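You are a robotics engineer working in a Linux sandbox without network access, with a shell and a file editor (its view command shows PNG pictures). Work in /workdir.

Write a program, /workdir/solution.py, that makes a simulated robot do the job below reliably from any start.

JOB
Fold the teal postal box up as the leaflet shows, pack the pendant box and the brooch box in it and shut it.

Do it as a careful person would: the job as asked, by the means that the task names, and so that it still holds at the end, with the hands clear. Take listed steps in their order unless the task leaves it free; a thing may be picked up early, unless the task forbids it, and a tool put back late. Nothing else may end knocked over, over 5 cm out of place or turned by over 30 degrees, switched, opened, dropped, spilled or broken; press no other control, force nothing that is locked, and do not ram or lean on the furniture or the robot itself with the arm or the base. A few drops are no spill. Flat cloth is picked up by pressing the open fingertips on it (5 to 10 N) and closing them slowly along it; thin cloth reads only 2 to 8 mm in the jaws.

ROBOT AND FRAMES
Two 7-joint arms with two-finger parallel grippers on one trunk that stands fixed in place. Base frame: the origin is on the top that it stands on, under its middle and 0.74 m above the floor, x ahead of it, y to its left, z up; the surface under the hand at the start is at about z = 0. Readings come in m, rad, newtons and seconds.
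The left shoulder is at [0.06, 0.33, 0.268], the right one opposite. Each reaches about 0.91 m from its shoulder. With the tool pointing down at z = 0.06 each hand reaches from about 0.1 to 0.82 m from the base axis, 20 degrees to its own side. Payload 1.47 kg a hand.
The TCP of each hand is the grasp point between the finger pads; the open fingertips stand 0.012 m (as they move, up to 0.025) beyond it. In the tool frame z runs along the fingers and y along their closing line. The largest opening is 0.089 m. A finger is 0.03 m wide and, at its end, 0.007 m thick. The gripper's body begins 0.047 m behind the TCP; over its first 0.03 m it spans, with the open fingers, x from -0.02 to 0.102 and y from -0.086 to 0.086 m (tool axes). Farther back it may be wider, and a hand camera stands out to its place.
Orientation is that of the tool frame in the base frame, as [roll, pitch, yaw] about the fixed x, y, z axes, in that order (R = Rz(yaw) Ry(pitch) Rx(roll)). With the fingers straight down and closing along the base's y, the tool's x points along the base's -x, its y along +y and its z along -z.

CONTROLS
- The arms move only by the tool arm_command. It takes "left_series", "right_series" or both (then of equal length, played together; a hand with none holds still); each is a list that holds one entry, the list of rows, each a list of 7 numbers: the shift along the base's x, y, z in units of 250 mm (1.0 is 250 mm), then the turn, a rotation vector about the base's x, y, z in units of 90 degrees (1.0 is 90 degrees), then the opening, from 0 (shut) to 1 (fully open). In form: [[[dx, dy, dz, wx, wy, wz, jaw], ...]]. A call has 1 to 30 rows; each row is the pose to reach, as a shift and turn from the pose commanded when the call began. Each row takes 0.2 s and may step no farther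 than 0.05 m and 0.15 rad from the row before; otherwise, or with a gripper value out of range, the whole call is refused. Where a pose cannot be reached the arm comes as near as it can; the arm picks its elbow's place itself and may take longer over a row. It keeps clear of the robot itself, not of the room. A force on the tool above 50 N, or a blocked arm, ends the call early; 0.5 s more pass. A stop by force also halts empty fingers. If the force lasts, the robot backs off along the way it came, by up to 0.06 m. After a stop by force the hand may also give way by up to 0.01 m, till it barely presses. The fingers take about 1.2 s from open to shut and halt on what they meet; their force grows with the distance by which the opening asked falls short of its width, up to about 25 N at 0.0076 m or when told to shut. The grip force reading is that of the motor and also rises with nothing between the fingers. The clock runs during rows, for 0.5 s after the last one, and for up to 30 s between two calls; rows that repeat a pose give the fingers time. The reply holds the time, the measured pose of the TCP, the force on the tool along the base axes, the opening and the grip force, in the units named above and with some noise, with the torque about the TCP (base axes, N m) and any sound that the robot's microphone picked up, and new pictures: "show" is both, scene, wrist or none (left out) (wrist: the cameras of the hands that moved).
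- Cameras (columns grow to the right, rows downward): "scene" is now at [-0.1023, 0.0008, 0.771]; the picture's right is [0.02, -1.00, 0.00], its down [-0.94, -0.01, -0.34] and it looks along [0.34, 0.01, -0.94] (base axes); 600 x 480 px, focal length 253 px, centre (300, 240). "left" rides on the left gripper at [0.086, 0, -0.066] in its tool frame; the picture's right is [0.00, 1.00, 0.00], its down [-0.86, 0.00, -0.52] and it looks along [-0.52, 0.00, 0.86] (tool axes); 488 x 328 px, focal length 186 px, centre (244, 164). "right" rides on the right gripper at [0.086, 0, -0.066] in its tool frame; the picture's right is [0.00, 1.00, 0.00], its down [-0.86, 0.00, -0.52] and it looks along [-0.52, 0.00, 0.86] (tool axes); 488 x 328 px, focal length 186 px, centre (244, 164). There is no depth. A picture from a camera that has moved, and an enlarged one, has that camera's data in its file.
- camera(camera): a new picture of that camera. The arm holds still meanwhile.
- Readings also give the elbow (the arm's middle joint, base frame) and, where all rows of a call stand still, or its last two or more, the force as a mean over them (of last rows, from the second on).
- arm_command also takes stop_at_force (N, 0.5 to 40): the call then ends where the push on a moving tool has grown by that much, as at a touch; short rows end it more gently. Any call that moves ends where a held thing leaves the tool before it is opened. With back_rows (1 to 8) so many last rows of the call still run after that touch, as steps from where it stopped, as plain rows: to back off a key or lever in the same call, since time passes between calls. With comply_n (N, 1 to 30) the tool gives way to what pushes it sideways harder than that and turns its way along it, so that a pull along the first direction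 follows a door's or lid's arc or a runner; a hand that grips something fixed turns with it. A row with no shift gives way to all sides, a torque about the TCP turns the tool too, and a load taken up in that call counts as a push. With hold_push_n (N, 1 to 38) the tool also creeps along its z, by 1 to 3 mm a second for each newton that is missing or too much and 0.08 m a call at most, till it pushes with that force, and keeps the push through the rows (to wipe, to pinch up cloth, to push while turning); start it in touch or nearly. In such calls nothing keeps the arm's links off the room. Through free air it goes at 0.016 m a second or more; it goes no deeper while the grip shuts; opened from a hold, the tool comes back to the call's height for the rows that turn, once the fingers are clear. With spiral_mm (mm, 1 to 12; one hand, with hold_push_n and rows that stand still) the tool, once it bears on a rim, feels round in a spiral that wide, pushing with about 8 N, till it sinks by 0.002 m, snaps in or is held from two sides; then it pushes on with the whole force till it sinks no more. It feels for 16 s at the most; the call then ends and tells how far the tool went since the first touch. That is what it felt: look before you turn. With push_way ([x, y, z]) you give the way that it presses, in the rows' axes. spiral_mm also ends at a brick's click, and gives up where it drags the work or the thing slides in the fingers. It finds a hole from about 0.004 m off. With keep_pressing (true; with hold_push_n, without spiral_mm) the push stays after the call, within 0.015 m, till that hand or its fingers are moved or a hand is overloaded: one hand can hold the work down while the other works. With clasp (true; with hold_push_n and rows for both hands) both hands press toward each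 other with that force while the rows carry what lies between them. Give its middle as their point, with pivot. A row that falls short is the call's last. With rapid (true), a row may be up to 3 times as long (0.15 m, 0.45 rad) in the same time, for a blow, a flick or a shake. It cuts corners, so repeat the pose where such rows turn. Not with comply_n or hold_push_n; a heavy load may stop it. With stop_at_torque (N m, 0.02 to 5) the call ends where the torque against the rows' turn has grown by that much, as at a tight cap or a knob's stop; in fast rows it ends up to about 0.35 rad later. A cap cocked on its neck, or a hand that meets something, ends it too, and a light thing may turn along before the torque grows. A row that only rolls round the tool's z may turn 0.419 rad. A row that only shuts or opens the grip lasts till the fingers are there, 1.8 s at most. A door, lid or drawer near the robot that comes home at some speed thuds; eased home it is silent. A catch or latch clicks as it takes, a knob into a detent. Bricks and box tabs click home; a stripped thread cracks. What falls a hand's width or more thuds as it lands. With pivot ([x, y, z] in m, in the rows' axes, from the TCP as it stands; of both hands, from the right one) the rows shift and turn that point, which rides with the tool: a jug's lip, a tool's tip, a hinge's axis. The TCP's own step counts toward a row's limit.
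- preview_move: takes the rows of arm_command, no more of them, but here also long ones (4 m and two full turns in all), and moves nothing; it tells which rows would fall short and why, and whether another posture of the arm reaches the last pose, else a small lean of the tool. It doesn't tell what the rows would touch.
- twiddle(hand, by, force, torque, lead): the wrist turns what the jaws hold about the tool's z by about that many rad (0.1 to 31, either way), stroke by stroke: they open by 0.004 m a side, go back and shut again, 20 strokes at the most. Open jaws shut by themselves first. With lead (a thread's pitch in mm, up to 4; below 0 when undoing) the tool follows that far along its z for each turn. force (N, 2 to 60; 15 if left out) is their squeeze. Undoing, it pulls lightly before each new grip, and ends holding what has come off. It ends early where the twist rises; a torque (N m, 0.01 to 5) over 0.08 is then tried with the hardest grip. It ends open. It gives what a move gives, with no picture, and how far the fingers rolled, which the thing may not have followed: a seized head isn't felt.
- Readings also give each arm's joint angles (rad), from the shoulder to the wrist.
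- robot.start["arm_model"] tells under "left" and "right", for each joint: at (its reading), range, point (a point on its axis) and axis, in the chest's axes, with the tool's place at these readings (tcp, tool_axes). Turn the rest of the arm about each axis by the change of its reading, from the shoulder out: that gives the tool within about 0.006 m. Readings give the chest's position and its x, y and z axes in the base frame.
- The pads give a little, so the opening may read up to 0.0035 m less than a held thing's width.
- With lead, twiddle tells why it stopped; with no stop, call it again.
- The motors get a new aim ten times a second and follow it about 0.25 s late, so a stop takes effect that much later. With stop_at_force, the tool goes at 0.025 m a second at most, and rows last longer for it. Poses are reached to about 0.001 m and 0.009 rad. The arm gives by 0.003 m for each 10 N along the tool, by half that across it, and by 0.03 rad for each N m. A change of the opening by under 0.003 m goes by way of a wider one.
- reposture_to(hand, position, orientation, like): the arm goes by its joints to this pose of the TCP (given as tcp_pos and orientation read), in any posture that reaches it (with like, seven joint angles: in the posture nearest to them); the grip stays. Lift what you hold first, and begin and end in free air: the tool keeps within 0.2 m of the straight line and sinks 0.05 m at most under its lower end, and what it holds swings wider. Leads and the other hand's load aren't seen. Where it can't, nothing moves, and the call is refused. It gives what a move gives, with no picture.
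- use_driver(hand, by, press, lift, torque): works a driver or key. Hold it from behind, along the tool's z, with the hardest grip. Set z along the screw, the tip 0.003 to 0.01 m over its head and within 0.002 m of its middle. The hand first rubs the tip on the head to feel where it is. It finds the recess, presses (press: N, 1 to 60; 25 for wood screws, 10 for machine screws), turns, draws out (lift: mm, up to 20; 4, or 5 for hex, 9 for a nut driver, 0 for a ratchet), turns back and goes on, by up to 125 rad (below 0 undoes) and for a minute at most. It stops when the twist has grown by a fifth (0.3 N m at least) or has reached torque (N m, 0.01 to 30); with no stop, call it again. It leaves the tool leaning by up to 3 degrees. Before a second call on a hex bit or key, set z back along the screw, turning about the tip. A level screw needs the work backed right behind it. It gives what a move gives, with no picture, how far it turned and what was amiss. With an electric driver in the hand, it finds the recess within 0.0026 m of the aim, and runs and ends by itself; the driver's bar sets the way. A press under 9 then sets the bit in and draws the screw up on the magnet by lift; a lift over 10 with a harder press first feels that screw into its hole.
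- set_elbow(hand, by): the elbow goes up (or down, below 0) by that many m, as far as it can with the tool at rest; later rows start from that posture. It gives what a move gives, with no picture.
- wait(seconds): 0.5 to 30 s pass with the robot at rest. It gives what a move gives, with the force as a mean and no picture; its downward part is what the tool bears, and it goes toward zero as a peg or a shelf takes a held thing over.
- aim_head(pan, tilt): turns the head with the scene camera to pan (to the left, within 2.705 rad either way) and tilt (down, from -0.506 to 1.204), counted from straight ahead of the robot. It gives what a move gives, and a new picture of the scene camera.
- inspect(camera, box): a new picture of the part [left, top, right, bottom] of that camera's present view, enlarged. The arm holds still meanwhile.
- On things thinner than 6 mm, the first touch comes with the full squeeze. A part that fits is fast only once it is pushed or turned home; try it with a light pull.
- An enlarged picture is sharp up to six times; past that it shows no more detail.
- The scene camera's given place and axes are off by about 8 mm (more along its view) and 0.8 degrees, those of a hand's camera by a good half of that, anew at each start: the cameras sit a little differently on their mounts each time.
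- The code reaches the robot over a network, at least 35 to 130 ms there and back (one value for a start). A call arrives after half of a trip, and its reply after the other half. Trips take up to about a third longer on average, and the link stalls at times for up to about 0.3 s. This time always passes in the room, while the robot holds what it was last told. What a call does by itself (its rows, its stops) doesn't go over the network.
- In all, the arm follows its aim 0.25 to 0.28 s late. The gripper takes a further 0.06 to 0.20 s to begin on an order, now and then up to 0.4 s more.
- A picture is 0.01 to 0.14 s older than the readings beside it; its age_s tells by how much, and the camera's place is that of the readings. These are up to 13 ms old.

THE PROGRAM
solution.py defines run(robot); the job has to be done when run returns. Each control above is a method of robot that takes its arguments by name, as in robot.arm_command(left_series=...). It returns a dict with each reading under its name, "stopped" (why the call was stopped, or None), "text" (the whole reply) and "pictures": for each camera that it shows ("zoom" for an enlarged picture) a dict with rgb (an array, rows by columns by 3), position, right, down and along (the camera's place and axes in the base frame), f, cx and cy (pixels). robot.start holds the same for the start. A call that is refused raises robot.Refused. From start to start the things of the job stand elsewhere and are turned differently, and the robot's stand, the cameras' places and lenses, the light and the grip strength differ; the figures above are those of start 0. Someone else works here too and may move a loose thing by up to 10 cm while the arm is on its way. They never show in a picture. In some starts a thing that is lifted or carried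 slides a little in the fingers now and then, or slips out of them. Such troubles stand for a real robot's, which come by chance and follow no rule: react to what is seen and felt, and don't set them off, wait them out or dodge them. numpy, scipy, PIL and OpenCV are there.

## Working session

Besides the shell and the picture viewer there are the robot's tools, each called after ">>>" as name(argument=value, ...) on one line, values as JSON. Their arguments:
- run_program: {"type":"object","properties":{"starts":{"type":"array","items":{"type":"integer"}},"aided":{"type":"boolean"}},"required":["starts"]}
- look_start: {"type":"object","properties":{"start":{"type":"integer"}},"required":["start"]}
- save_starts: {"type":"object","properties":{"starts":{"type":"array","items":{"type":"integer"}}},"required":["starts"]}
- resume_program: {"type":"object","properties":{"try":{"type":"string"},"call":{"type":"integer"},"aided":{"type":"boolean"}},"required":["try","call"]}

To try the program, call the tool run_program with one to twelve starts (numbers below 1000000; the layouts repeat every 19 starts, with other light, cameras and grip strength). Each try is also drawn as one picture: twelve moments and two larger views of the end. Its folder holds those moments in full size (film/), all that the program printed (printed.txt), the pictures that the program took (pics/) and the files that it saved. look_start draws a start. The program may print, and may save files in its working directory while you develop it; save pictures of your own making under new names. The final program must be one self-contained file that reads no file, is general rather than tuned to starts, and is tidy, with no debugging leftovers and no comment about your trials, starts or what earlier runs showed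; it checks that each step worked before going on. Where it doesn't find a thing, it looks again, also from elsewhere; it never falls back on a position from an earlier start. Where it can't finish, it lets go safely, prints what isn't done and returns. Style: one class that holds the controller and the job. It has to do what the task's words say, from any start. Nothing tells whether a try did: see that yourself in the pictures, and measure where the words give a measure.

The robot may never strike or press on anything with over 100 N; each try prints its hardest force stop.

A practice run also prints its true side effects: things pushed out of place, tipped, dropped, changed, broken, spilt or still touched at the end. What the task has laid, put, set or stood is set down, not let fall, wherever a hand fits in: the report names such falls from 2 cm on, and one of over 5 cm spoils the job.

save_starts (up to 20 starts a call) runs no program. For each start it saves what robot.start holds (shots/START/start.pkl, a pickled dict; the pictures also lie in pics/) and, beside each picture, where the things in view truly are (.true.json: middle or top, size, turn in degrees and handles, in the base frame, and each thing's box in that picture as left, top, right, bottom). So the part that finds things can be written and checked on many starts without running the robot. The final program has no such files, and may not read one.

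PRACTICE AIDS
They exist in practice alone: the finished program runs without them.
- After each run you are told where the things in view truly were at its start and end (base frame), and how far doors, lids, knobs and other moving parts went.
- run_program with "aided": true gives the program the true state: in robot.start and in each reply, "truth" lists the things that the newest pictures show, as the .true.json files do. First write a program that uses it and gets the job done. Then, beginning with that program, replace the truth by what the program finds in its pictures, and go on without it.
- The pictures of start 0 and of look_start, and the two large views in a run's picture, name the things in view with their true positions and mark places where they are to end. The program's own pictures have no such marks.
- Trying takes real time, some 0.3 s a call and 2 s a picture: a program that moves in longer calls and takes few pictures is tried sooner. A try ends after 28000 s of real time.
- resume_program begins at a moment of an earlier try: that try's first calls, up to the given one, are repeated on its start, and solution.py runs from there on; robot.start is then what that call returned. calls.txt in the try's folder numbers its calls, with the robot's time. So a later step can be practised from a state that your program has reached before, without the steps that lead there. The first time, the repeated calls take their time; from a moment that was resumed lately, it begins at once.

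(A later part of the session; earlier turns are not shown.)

View /workdir/pics/a.png

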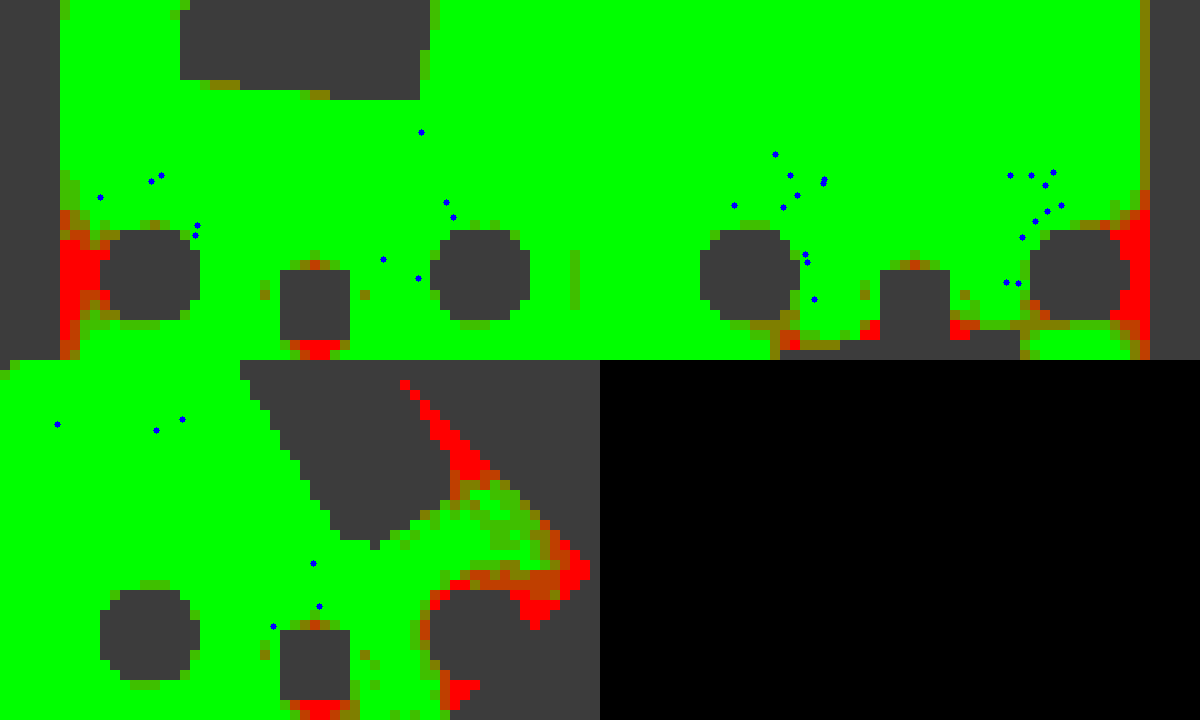

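```bash
cd /workdir && ls src && wc -l src/*.py && ls
```

```text
a_head.py
b_class.py
c_arms.py
d_shape.py
e_vision.py
f_motion.py
g_plan.py
h_tasks.py
i_job.py
z_dev.py
   259 src/a_head.py
    40 src/b_class.py
   172 src/c_arms.py
    61 src/d_shape.py
   342 src/e_vision.py
   191 src/f_motion.py
   136 src/g_plan.py
   451 src/h_tasks.py
   426 src/i_job.py
   106 src/z_dev.py
  2184 total
all20.sh
all23.sh
all27.sh
chk.py
dev.py
dims.py
ed.py
exp.py
exp_a.py
exp_all.py
exp_b.py
exp_close.py
exp_front.py
exp_guard.py
exp_guard2.py
exp_lid.py
exp_lock.py
exp_prev.py
exp_shut.py
gv.py
hack1.py
kin.py
kin_test.py
lib0.py
lib1.py
lib2.py
locks.py
mk.sh
mk2.sh
mkexp.py
model.py
mosaic.py
old
outline.py
pic.py
pics
pv.py
runs
shots
solution.py
src
start0
t1.py
t10.py
t11.py
t12.py
t13.py
t14.py
t15.py
t2.py
t20.py
t21.py
t22.py
t23.py
t24.py
t25.py
t26.py
t27.py
t28.py
t29.py
t3.py
t30.py
t31.py
t32.py
t33.py
t34.py
t35.py
t4.py
t5.py
t5b.py
t6.py
t7.py
t8.py
t9.py
tile.py
topview.py
vr.py
worlds.pkl
```

```bash
cd /workdir && cat src/a_head.py src/b_class.py src/c_arms.py src/d_shape.py
```

```text
"""Fold the teal postal box, pack the pendant box and the brooch box in it and shut it.

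Lengths are in mm and angles in degrees; only joint angles are in rad. The box frame has its
origin under the middle of the box's floor, with u to the right, v toward the lid and z up. A
pose on the table is (x, y, yaw). A way point gives the middle between the fingertips, the
tool's axes and the opening.
"""
import itertools
import re
from collections import Counter, namedtuple
from contextlib import suppress
from functools import partial
from operator import attrgetter

import cv2
import numpy as np
from scipy import ndimage, optimize, sparse
from scipy.sparse.csgraph import dijkstra
from scipy.spatial import cKDTree
from scipy.spatial.transform import Rotation

HANDS = ('left', 'right')
OTHER = {'left': 'right', 'right': 'left'}
SIDE = {'left': -1, 'right': 1}
OPEN = 89.0
UP = np.array([0.0, 0.0, 1.0])

TABLE = (1200, 800)
LEAFLET = (420, 193, 265, 134)  # width, depth, height, run of the sloping sheet
DRAWINGS = [(-101, 50, 70), (101, 50, 70),  # on the sheet: across, up and half the width
            *itertools.product((-148, -49, 49, 148), (143, 230), [50])]
ITEMS = {'pendant box': (52, 78, 18), 'brooch box': (50, 50, 18)}
CARD = 3.0
MAST_SLANT = -0.275
SHYNESS = 10  # the robot refuses to swing an arm closer than this to the other
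SLOTS = -20  # a hand that presses on the floor ahead of this v may catch in the tabs' slots
BOX = 'postal box'
STYLES = ((0, 0), (0.7, 0), (-0.7, 0))

# Grips on a small box, the best first: the lean, whether lengthwise, and how far off its middle
GRIPS = ((0, 0, 0), (0, 1, 0), (25, 0, 0), (25, 1, 5), (25, 0, 18), (40, 0, 10), (40, 1, 5))
BEARINGS = np.arange(0, 360, 45)

# The creases that the inner wall's tabs hold fast
LOCKED = {'front wall': 89.5, 'wall top': 83, 'inner wall': 96.5,
          **{f'{name} {part}': 89.5 for name in SIDE for part in ('side', 'front ear')}}

Way = namedtuple('Way', 'tip axes opening')
Panel = namedtuple('Panel', 'parent hinge outward outline')
Solid = namedtuple('Solid', 'planes cut edges rim points')
View = namedtuple('View', 'camera position axes f centre shape colours hidden')
Option = namedtuple('Option', 'hold path act')
Task = namedtuple('Task', 'name options shapes done')
Fit = namedtuple('Fit', 'quality pose shape')
Errand = namedtuple('Errand', 'score hand posture balls grip width poses')
Plan = namedtuple('Plan', 'option hand postures balls')
QUALITY = attrgetter('quality')


def cos(angle):
    return np.cos(np.radians(angle))


def sin(angle):
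    return np.sin(np.radians(angle))


def ray(angle):
    return np.stack([cos(angle), sin(angle)], -1)


def turn(vector):
    """The rotation matrix of a rotation vector in degrees."""
    return Rotation.from_rotvec(np.radians(vector)).as_matrix()


def turn_between(first, second):
    """The rotation vector, in degrees, that takes the first axes to the second."""
    return np.degrees(Rotation.from_matrix(second @ np.swapaxes(first, -1, -2)).as_rotvec())


def spin(yaw):
    return turn(np.multiply.outer(yaw, UP))


def wrap(angle, period=360):
    return (angle + period / 2) % period - period / 2


def tool(camera, toward=0, lean=0):
    """Tool axes: fingers down, the hand camera at a bearing, the top leaning toward another."""
    return turn(lean * np.r_[ray(toward + 90), 0]) @ spin(camera) @ np.diag([1.0, -1.0, -1.0])


def way(point, axes, opening, corner=(0, 0)):
    """The way point that puts a corner (tool x, y) of the fingertips' plane on a point."""
    return Way(np.asarray(point, float) - axes[:, :2] @ corner, axes, opening)


def touching(point, normal, axes, opening):
    """The way point at which the fingertips touch a face at a point."""
    corners = np.array([(x, y * (opening / 2 + 6.5)) for x in (-15, 15) for y in (-1, 1)])
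    heights = corners @ (normal @ axes[:, :2])
    weights = np.exp((heights.min() - heights) / 0.3)
    return way(point, axes, opening, weights @ corners / weights.sum())


def raised(point, height):
    return point._replace(tip=point.tip * [1, 1, 0] + height * UP)


def shifted(point, shift):
    return point._replace(tip=point.tip + shift)


def lifted(point, height):
    return shifted(point, np.multiply.outer(height, UP))


def place(points, pose):
    """Points of a thing in the base frame, for one pose or an array of them."""
    pose = np.asarray(pose, float)
    return points @ np.swapaxes(spin(pose[..., 2]), -1, -2) + (pose * [1, 1, 0])[..., None, :]


def local(points, pose):
    return (points - [pose[0], pose[1], 0]) @ spin(pose[2])


def placed(point, pose):
    return Way(place(point.tip[None], pose)[..., 0, :], spin(pose[..., 2]) @ point.axes,
               point.opening)


def between(first, second, share):
    return Way(first.tip + share * (second.tip - first.tip),
               turn(share * turn_between(first.axes, second.axes)) @ first.axes,
               first.opening + share * (second.opening - first.opening))


def spaced(path, step, swing):
    """A path with way points put in, so that none is over a step or a swing from the last."""
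    points = [path[0]]
    for first, second in zip(path, path[1:]):
        count = int(max(np.linalg.norm(second.tip - first.tip) / step,
                        np.linalg.norm(turn_between(first.axes, second.axes)) / swing) - 1e-6) + 1
        points += [between(first, second, (i + 1) / count) for i in range(count)]
    return points


def pose_change(first, second):
    return np.concatenate([(second - first)[..., :2], wrap(second - first)[..., 2:]], -1)


def pose_distance(first, second):
    return np.linalg.norm(pose_change(first, second) * [1, 1, 3], axis=-1)


def finger_reach(opening):
    """How far the fingertips stand beyond the TCP; they swing on 55 mm links."""
    return np.sqrt(55 ** 2 - (opening / 2 - 9.035) ** 2) - 30.04


def block_distance(points, middle, half):
    beyond = np.abs(points - middle) - half
    return np.linalg.norm(np.maximum(beyond, 0), axis=-1) + np.minimum(beyond.max(-1), 0)


def gap(first, second):
    """The least gap between two sets of balls (x, y, z, radius)."""
    first, second = np.float32(first), np.swapaxes(np.float32(second), -1, -2)
    one, two = first[..., :3], second[..., :3, :]
    squares = (one ** 2).sum(-1, keepdims=True) - 2 * one @ two + (two ** 2).sum(-2, keepdims=True)
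    return ((np.sqrt(np.abs(squares)) - second[..., 3:, :]).min(-1) - first[..., 3]).min(-1)


def thinned(points, cell):
    """One of the points from each cell of a grid, the outermost."""
    points = points[np.argsort(-np.linalg.norm(points, axis=1))]
    return points[np.sort(np.unique(points // cell, axis=0, return_index=True)[1])]


def batches(count, size=500):
    """Slices of a long array, each short enough to be worked on in little memory."""
    return [slice(first, first + size) for first in range(0, count, size)]


def as_balls(points):
    return np.concatenate([points, np.zeros_like(points[..., :1])], -1)


def blank():
    """The panels of the flat blank, each with the crease that joins it to its parent."""
    def mirrored(half):
        return half + [(-u, v) for u, v in half[::-1]]

    panels = {
        'floor': Panel(None, (0, 64), 270, mirrored([(86.5, -64), (86.5, 64)])),
        'front wall': Panel('floor', (0, -64), 270, mirrored([(87.5, -64), (87.5, -109.2)])),
        'wall top': Panel('front wall', (0, -109.2), 270,
                          mirrored([(86, -109.2), (86, -115.7)])),
        'inner wall': Panel('wall top', (0, -115.7), 270,
                            mirrored([(83.5, -115.7), (81, -158.5)])),
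        'back wall': Panel('floor', (0, 64), 90, mirrored([(86, 64), (86, 109.3)])),
        'lid': Panel('back wall', (0, 109.3), 90, mirrored([(82, 109.3), (82, 227)])),
        'flap': Panel('lid', (0, 227), 90, mirrored([(76, 227), (65.5, 264)]))}
    for name, s in SIDE.items():
        side, outward = f'{name} side', 90 - 90 * s
        panels[side] = Panel('floor', (86.5 * s, 0), outward, [
            (u * s, v) for u, v in [(86.5, -61), (131, -61), (131, 61), (86.5, 61)]])
        for ear, t, tip in (('front', -1, 119), ('back', 1, 113)):
            panels[f'{name} {ear} ear'] = Panel(side, (109 * s, 61 * t), 180 - 90 * t, [
                (u * s, v * t) for u, v in
                [(89.5, 61), (129.5, 61), (129.5, tip - 20), (120.5, tip), (89.5, tip)]])
        panels[f'{name} wing'] = Panel('lid', (82 * s, 181), outward, [
            (u * s, v) for u, v in
            [(82, 115), (94, 120), (104, 130), (118.5, 156), (118.5, 206), (82, 220)]])
    return panels


def solid(outline, height, creases=()):
    """A convex prism: its planes, which of them show cut card, and samples of its shape."""
    corners = np.array(outline, float)
    planes, cut, edges, rim = [(0, 0, 1, height), (0, 0, -1, 0)], [False, False], [], []
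    for first, second in zip(corners, np.roll(corners, -1, 0)):
        length = np.linalg.norm(second - first)
        along = (second - first) / length
        normal = np.array([along[1], -along[0]])
        normal *= np.sign(normal @ (first - corners.mean(0)))
        planes.append((*normal, 0, normal @ first))
        cut.append(bool(creases) and not any(
            np.abs((np.array([first, second]) - hinge) @ ray(outward)).max() < 0.1
            for hinge, outward in creases))
        count = int(length / 4) + 1
        edges += [(*(first + along * length * (i + 0.5) / count), z, *along, 0)
                  for i in range(count) for z in (0, height)]
        rim += [(*point, height)
                for point in np.linspace(first, second, int(length / 40) + 1, endpoint=False)]
    low, high = corners.min(0), corners.max(0)
    grid = np.array(list(itertools.product(
        *(np.linspace(a + 1, b - 1, int((b - a) / 18) + 2) for a, b in zip(low, high)), [height])))
    planes = np.array(planes, float)
    inside = (grid @ planes[:, :3].T <= planes[:, 3]).all(1)
    return Solid(planes, np.array(cut), np.array(edges), np.array(rim), grid[inside])


PANELS = blank()
SOLIDS = {name: solid(panel.outline, CARD, [(other.hinge, other.outward)
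                                            for other in PANELS.values()
                                            if other is panel or other.parent == name])
          for name, panel in PANELS.items()}
SOLIDS.update({name: solid([(a / 2, b / 2), (-a / 2, b / 2), (-a / 2, -b / 2), (a / 2, -b / 2)], c)
               for name, (a, b, c) in ITEMS.items()})


class Setback(Exception):
    """A step didn't go as planned."""


class BoxFolder:
    """The controller of both arms, and the job."""

    def __init__(self, robot):
        self.robot = robot
        self.reading = robot.start
        self.arms = {hand: self.read_arm(hand) for hand in HANDS}
        self.aim = {hand: self.measured(hand) for hand in HANDS}
        self.mounts = {camera: np.zeros(6) for camera in ('scene', *HANDS)}
        self.greys = {camera: (np.zeros(2), 120) for camera in self.mounts}
        self.table = np.array([100.0, 0.0, 90.0])
        self.edge_heights = np.zeros(4)
        self.leaflet = None
        self.poses = dict.fromkeys([BOX, *ITEMS])
        self.folds = dict.fromkeys([*PANELS, 'reared'], 0.0)
        self.barred = {hand: [] for hand in HANDS}
        self.bad_places = []
        self.tries = Counter()
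        self.clicks = 0
        self.stops = {hand: self.free_postures(hand) for hand in HANDS}

    @property
    def pose(self):
        return self.poses[BOX]

    def joints(self, hand):
        return np.array([self.reading[f'{hand}_joint angles']])

    def measured(self, hand):
        axes = Rotation.from_euler('xyz', self.reading[f'{hand}_orientation']).as_matrix()
        opening = np.clip(self.reading[f'{hand}_gripper_width'] * 1000, 0, OPEN)
        tcp = np.array(self.reading[f'{hand}_tcp_pos']) * 1000
        return Way(tcp + axes[:, 2] * finger_reach(opening), axes, opening)

    def tip(self, hand):
        return local(self.measured(hand).tip, self.pose)

    def force(self, hand):
        return self.reading[f'{hand}_force'] @ spin(self.pose[2])

    # Arms and clearances

    def read_arm(self, hand):
        model, chest = self.robot.start['arm_model'][hand], self.robot.start['chest position']
        points = (np.array(model['point']) + chest) * 1000
        axes = np.array(model['axis'])
        axes /= np.linalg.norm(axes, axis=1, keepdims=True)
        twists = np.zeros((7, 4, 4))
        twists[:, :3, :3] = np.cross(np.eye(3), axes[:, None])
        twists[:, :3, 3] = np.cross(points, axes)
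        end = np.eye(4)
        end[:3, :3] = Rotation.from_matrix(np.transpose(model['tool_axes'])).as_matrix()
        end[:3, 3] = (np.array(model['tcp']) + chest) * 1000
        return {'points': points, 'axes': axes, 'twists': twists, 'end': end,
                'at': np.array(model['at']), 'range': np.array(model['range'])}

    def links(self, hand, joints):
        """Points and directions of the joints' axes, the TCP and the tool's axes."""
        arm, frame, points, axes = self.arms[hand], np.eye(4), [], []
        for i, twist in enumerate(arm['twists']):
            angle = (joints[:, i] - arm['at'][i])[:, None, None]
            frame = frame @ (np.eye(4) + np.sin(angle) * twist
                             + (1 - np.cos(angle)) * (twist @ twist))
            points.append(frame[:, :3, :3] @ arm['points'][i] + frame[:, :3, 3])
            axes.append(frame[:, :3, :3] @ arm['axes'][i])
        frame = frame @ arm['end']
        return np.stack(points, 1), np.stack(axes, 1), frame[:, :3, 3], frame[:, :3, :3]

    @staticmethod
    def jacobian(points, axes, tcp):
        """How fast each joint shifts (in m) and turns (in rad) the tool."""
        return np.concatenate([np.cross(axes, tcp[:, None] - points) / 1000, axes], 2)

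    def follow(self, hand, joints, point, rounds=3, free=np.ones(7)):
        """Joint angles at a way point, by least joint motion, as the robot itself moves."""
        tcp = point.tip - point.axes[..., 2] * finger_reach(point.opening)
        for done in range(rounds + 1):
            points, axes, at, now = self.links(hand, joints)
            miss = np.c_[(tcp - at) / 1000, np.radians(turn_between(now, point.axes))]
            if done == rounds or np.abs(miss).max() < 3e-4:
                break
            rates = self.jacobian(points, axes, at) * free[:, None]
            square = np.swapaxes(rates, 1, 2) @ rates + 1e-5 * np.eye(6)
            step = (rates @ np.linalg.solve(square, miss[..., None]))[..., 0]
            joints = joints + step * np.minimum(1, 0.4 / np.abs(step).max(1, keepdims=True))
        return joints, np.abs(miss).max(1) < 4e-3

    def posture(self, hand, point, style=(0, 0)):
        """Joint angles at a way point; style is the elbow's swivel and the forearm's roll."""
        tip, axes = np.reshape(point.tip, (-1, 3)), np.reshape(point.axes, (-1, 3, 3))
        out = tip - 270 * axes[:, :, 2] - self.arms[hand]['points'][0]
        bearing = np.arctan2(out[:, 1], out[:, 0])
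        far = np.hypot(out[:, 0], out[:, 1])
        joints = np.zeros((len(tip), 7))
        joints[:, 0] = SIDE[hand] * bearing - style[0]
        joints[:, 1] = np.interp(far, (200, 700), (-0.4, 0.8))
        joints[:, 2], joints[:, 4] = style
        joints[:, 3] = np.interp(far, (200, 700), (2.9, 1.4))
        joints[:, 5] = np.interp(far, (200, 700), (0.6, 1.0))
        camera = np.arctan2(axes[:, 1, 0], axes[:, 0, 0])
        joints[:, 6] = SIDE[hand] * (bearing - camera) + style[1]
        joints, found = self.follow(hand, joints, Way(tip, axes, point.opening), 12,
                                    np.arange(7) != 2)
        joints[:, ::2] = wrap(joints[:, ::2], 2 * np.pi)
        return joints, found

    def joint_room(self, hand, joints):
        """What is left, in rad, before a joint limit or a stretched, singular or barred posture."""
        low, high = self.arms[hand]['range'].T
        room = np.minimum(joints - low, high - joints)
        room[:, 3] = 2 * np.minimum(room[:, 3], joints[:, 3] - 0.82)
        rates = self.jacobian(*self.links(hand, joints)[:3])
        weakest = np.sqrt(np.abs(np.linalg.eigvalsh(np.swapaxes(rates, 1, 2) @ rates)[:, 0]))
        return np.min([room.min(1), 5 * (weakest - 0.015),
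                       *(np.abs(joints - barred).max(1) - 0.15 for barred in self.barred[hand])], 0)

    @staticmethod
    def hand_balls(point):
        """Balls that fill the gripper; the first four are the fingers."""
        half, back = point.opening / 2, finger_reach(point.opening)
        balls = [(0, s * (half + 4), -z, 15) for z in (12, 34) for s in (-1, 1)]
        balls += [(0, s * (half + 24), -54, 18) for s in (-1, 1)]
        balls += [(0, s * (half / 2 + 32), -back - 55, 20) for s in (-1, 1)]
        balls += [(x, y, z - back, r) for x, y, z, r in (
            (1, -24, -73, 28), (1, 24, -73, 28), (1, -22, -102, 30), (1, 22, -102, 30),
            (0, 0, -132, 42), (0, 0, -172, 42), (0, 0, -212, 43), (0, 0, -254, 44),
            (-42, 0, -93, 21), (-42, 0, -110, 21), (88, 0, -83, 27), (54, 0, -108, 20))]
        balls = np.array(balls, float)
        middles = balls[:, :3] @ np.swapaxes(point.axes, -1, -2) + point.tip[..., None, :]
        return np.concatenate([middles, balls[:, 3:] + 0 * middles[..., :1]], -1)

    @staticmethod
    def arm_balls(hand, points, axes):
        """Seventeen balls that fill the arm; the first five are its foot and shoulder."""
        shoulder, upper, elbow, wrist = (points[:, i] for i in (1, 2, 3, 4))
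        hump, along = -SIDE[hand] * axes, SIDE[hand] * axes[:, 4]
        balls = [(shoulder - UP * z, r) for z, r in ((245, 62), (170, 52), (90, 54), (0, 58))]
        balls += [(shoulder - 85 * hump[:, 1], 56),
                  (0.7 * shoulder + 0.3 * upper - 75 * hump[:, 1], 58),
                  (0.5 * shoulder + 0.5 * upper - 25 * hump[:, 1], 58),
                  (0.2 * shoulder + 0.8 * upper, 52), (elbow, 56), (elbow + 75 * hump[:, 3], 60),
                  (wrist - 270 * along + 35 * hump[:, 3], 58)]
        balls += [(wrist - d * along, 46) for d in (210, 160, 110)]
        balls += [(wrist - 60 * along + 35 * hump[:, 5], 44), (wrist + 55 * hump[:, 5], 42),
                  (wrist, 42)]
        return np.stack([np.c_[middle, np.full(len(points), r)] for middle, r in balls], 1)

    def balls(self, hand, joints, opening):
        """Balls that fill an arm and its gripper, for each set of joint angles."""
        points, axes, tcp, now = self.links(hand, joints)
        point = Way(tcp + now[..., 2] * finger_reach(opening), now, opening)
        return np.concatenate([self.arm_balls(hand, points, axes), self.hand_balls(point)], 1)

    def balls_now(self, hand):
        return self.balls(hand, self.joints(hand), self.measured(hand).opening)[0]

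    def leaflet_distance(self, points):
        width, depth, height, run = LEAFLET
        a, b, z = np.moveaxis(local(points, self.leaflet), -1, 0)
        front = (z * run - b * height) / np.hypot(run, height)
        beyond = np.stack([np.abs(a) - width / 2, np.max([front, b - depth, z - height], 0)])
        return np.linalg.norm(np.maximum(beyond, 0), axis=0) + np.minimum(beyond.max(0), 0)

    def beyond_edges(self, points):
        """How far points lie beyond the table's four edges."""
        a, b, _ = np.moveaxis(local(points, self.table), -1, 0)
        return np.stack([a, b, -a, -b], -1) - np.tile(TABLE, 2) / 2

    def room(self, balls, ignore=()):
        """The gap between balls and the walls, the leaflet, the mast and the small boxes."""
        points = balls[..., :3]
        x, y, z = np.moveaxis(points, -1, 0)
        over_edges = np.maximum(-self.beyond_edges(points), z[..., None] - self.edge_heights)
        mast = np.min([np.hypot(x - MAST_SLANT * np.maximum(z - 120, 0), y) - 22,
                       np.maximum(np.hypot(x, y) - 52, z - 100),
                       block_distance(points, (-20, 0, 105), (92, 26, 17))], 0)
        flat = z + balls[..., 3] < CARD + 1  # flat card slides under the mast's foot
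        distances = [over_edges.min(-1) - 8, np.where(flat, np.inf, mast)]
        if self.leaflet is not None:
            distances.append(self.leaflet_distance(points) - 6)
        distances += [block_distance(local(points, self.poses[item]), 0, np.divide(size, (2, 2, 1)))
                      for item, size in ITEMS.items()
                      if item not in ignore and self.poses[item] is not None]
        return (np.min(distances, 0) - balls[..., 3]).min(-1)

    def foot(self, hand):
        return np.array([(*self.arms[hand]['points'][0, :2], z, r)
                         for z, r in ((5, 68), (60, 54), (120, 52), (180, 54), (268, 58))])

    def clearance(self, hand, balls, ignore=()):
        """The gap between an arm and all that stands still, but for the postal box."""
        wrist_down, fingers, palm = balls[..., 14:, :], balls[..., 17:21, :], balls[..., 21:, :]
        foot = self.foot(OTHER[hand])
        return np.min([self.room(balls[..., 4:, :], ignore),
                       gap(wrist_down, balls[..., :7, :]) - 12,
                       gap(balls[..., 7:, :], foot) - 8, gap(fingers, foot) - 36,
                       gap(palm, foot) - 22, (palm[..., 2] - palm[..., 3]).min(-1) + 15], 0)

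    def box_gap(self, balls, above=0):
        """The gap between a wrist or gripper and those parts of the postal box above a height."""
        points, balls = self.surface(BOX, self.pose), balls[..., 14:, :]
        parts = cKDTree(points[points[:, 2] > above])
        return (parts.query(balls[..., :3], distance_upper_bound=100)[0] - balls[..., 3]).min(-1)

    def box_room(self, points, poses, ignore=()):
        """The gap between points of a box and all else, the table's rim included."""
        balls = as_balls(place(points, poses))
        lying = np.where(points[:, 2] < 8, -self.beyond_edges(balls[..., :3]).max(-1), np.inf)
        feet = np.r_[self.foot('left'), self.foot('right')]
        return np.min([self.room(balls, [*ignore, *self.contents()]), gap(balls, feet),
                       lying.min(-1)], 0)

    # The shapes of the things

    def frames(self, thing, pose, folds=None):
        """The axes and origin, in the base frame, of each rigid part of a thing."""
        whole = spin(pose[2]), np.array([pose[0], pose[1], 0.0])
        if thing != BOX:
            on_floor = self.pose is not None and (abs(local(whole[1], self.pose)) < 64).all()
            return {thing: (whole[0], whole[1] + on_floor * CARD * UP)}
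        folds = {**self.folds, **(folds or {})}
        folds['floor'] = folds['back wall'] * folds['reared']
        frames = {}
        for name, panel in PANELS.items():
            axes, origin = frames.get(panel.parent, whole)
            bent = axes @ turn(folds[name] * np.r_[ray(panel.outward - 90), 0])
            frames[name] = bent, origin + (axes - bent) @ [*panel.hinge, CARD / 2]
        return frames

    def surface(self, thing, pose=(0, 0, 0), folds=None):
        return np.concatenate([SOLIDS[name].points @ axes.T + origin
                               for name, (axes, origin) in self.frames(thing, pose, folds).items()])

    def rim(self, thing, folds=None):
        """Points along the edges of a thing's parts, in its own frame, corners included."""
        return np.concatenate([SOLIDS[name].rim @ axes.T + origin for name, (axes, origin)
                               in self.frames(thing, np.zeros(3), folds).items()])

    @staticmethod
    def is_locked(shape):
        return shape['front wall'] > 80 and shape['wall top'] + shape['inner wall'] > 165

    def contents(self):
        """The small boxes that lie in the postal box, clear of where its wings and flap go."""
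        return [item for item in ITEMS
                if self.poses[item] is not None and self.folds['inner wall'] > 60
                and (np.abs(local(self.surface(item, self.poses[item]), self.pose)[:, :2])
                     < (76, 48)).all()]

    def note(self, thing, pose):
        """Note a thing's new pose; what is packed goes along with the postal box."""
        for item in self.contents() if thing == BOX else ():
            x, y, yaw = self.poses[item]
            self.poses[item] = (place(local(np.array([(x, y, 0)]), self.pose), pose)[0]
                                + (yaw + pose[2] - self.pose[2]) * UP)
        self.poses[thing] = pose

    @staticmethod
    def shows_face(frames, eye, rays):
        """Which rays first meet a coloured face, rather than a cut edge or nothing."""
        depth, face = np.full(len(rays), np.inf), np.zeros(len(rays), bool)
        for name, (axes, origin) in frames.items():
            planes = SOLIDS[name].planes
            normals = planes[:, :3] @ axes.T
            rate = rays @ normals.T + 1e-12
            reach = (planes[:, 3] - normals @ (eye - origin)) / rate
            entries = np.where(rate < 0, reach, -np.inf)
            entry, outlet = entries.max(1), np.where(rate > 0, reach, np.inf).min(1)
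            hit = (entry > 0) & (entry < np.minimum(depth, outlet))
            depth[hit] = entry[hit]
            face[hit] = ~SOLIDS[name].cut[entries[hit].argmax(1)]
        return face
```

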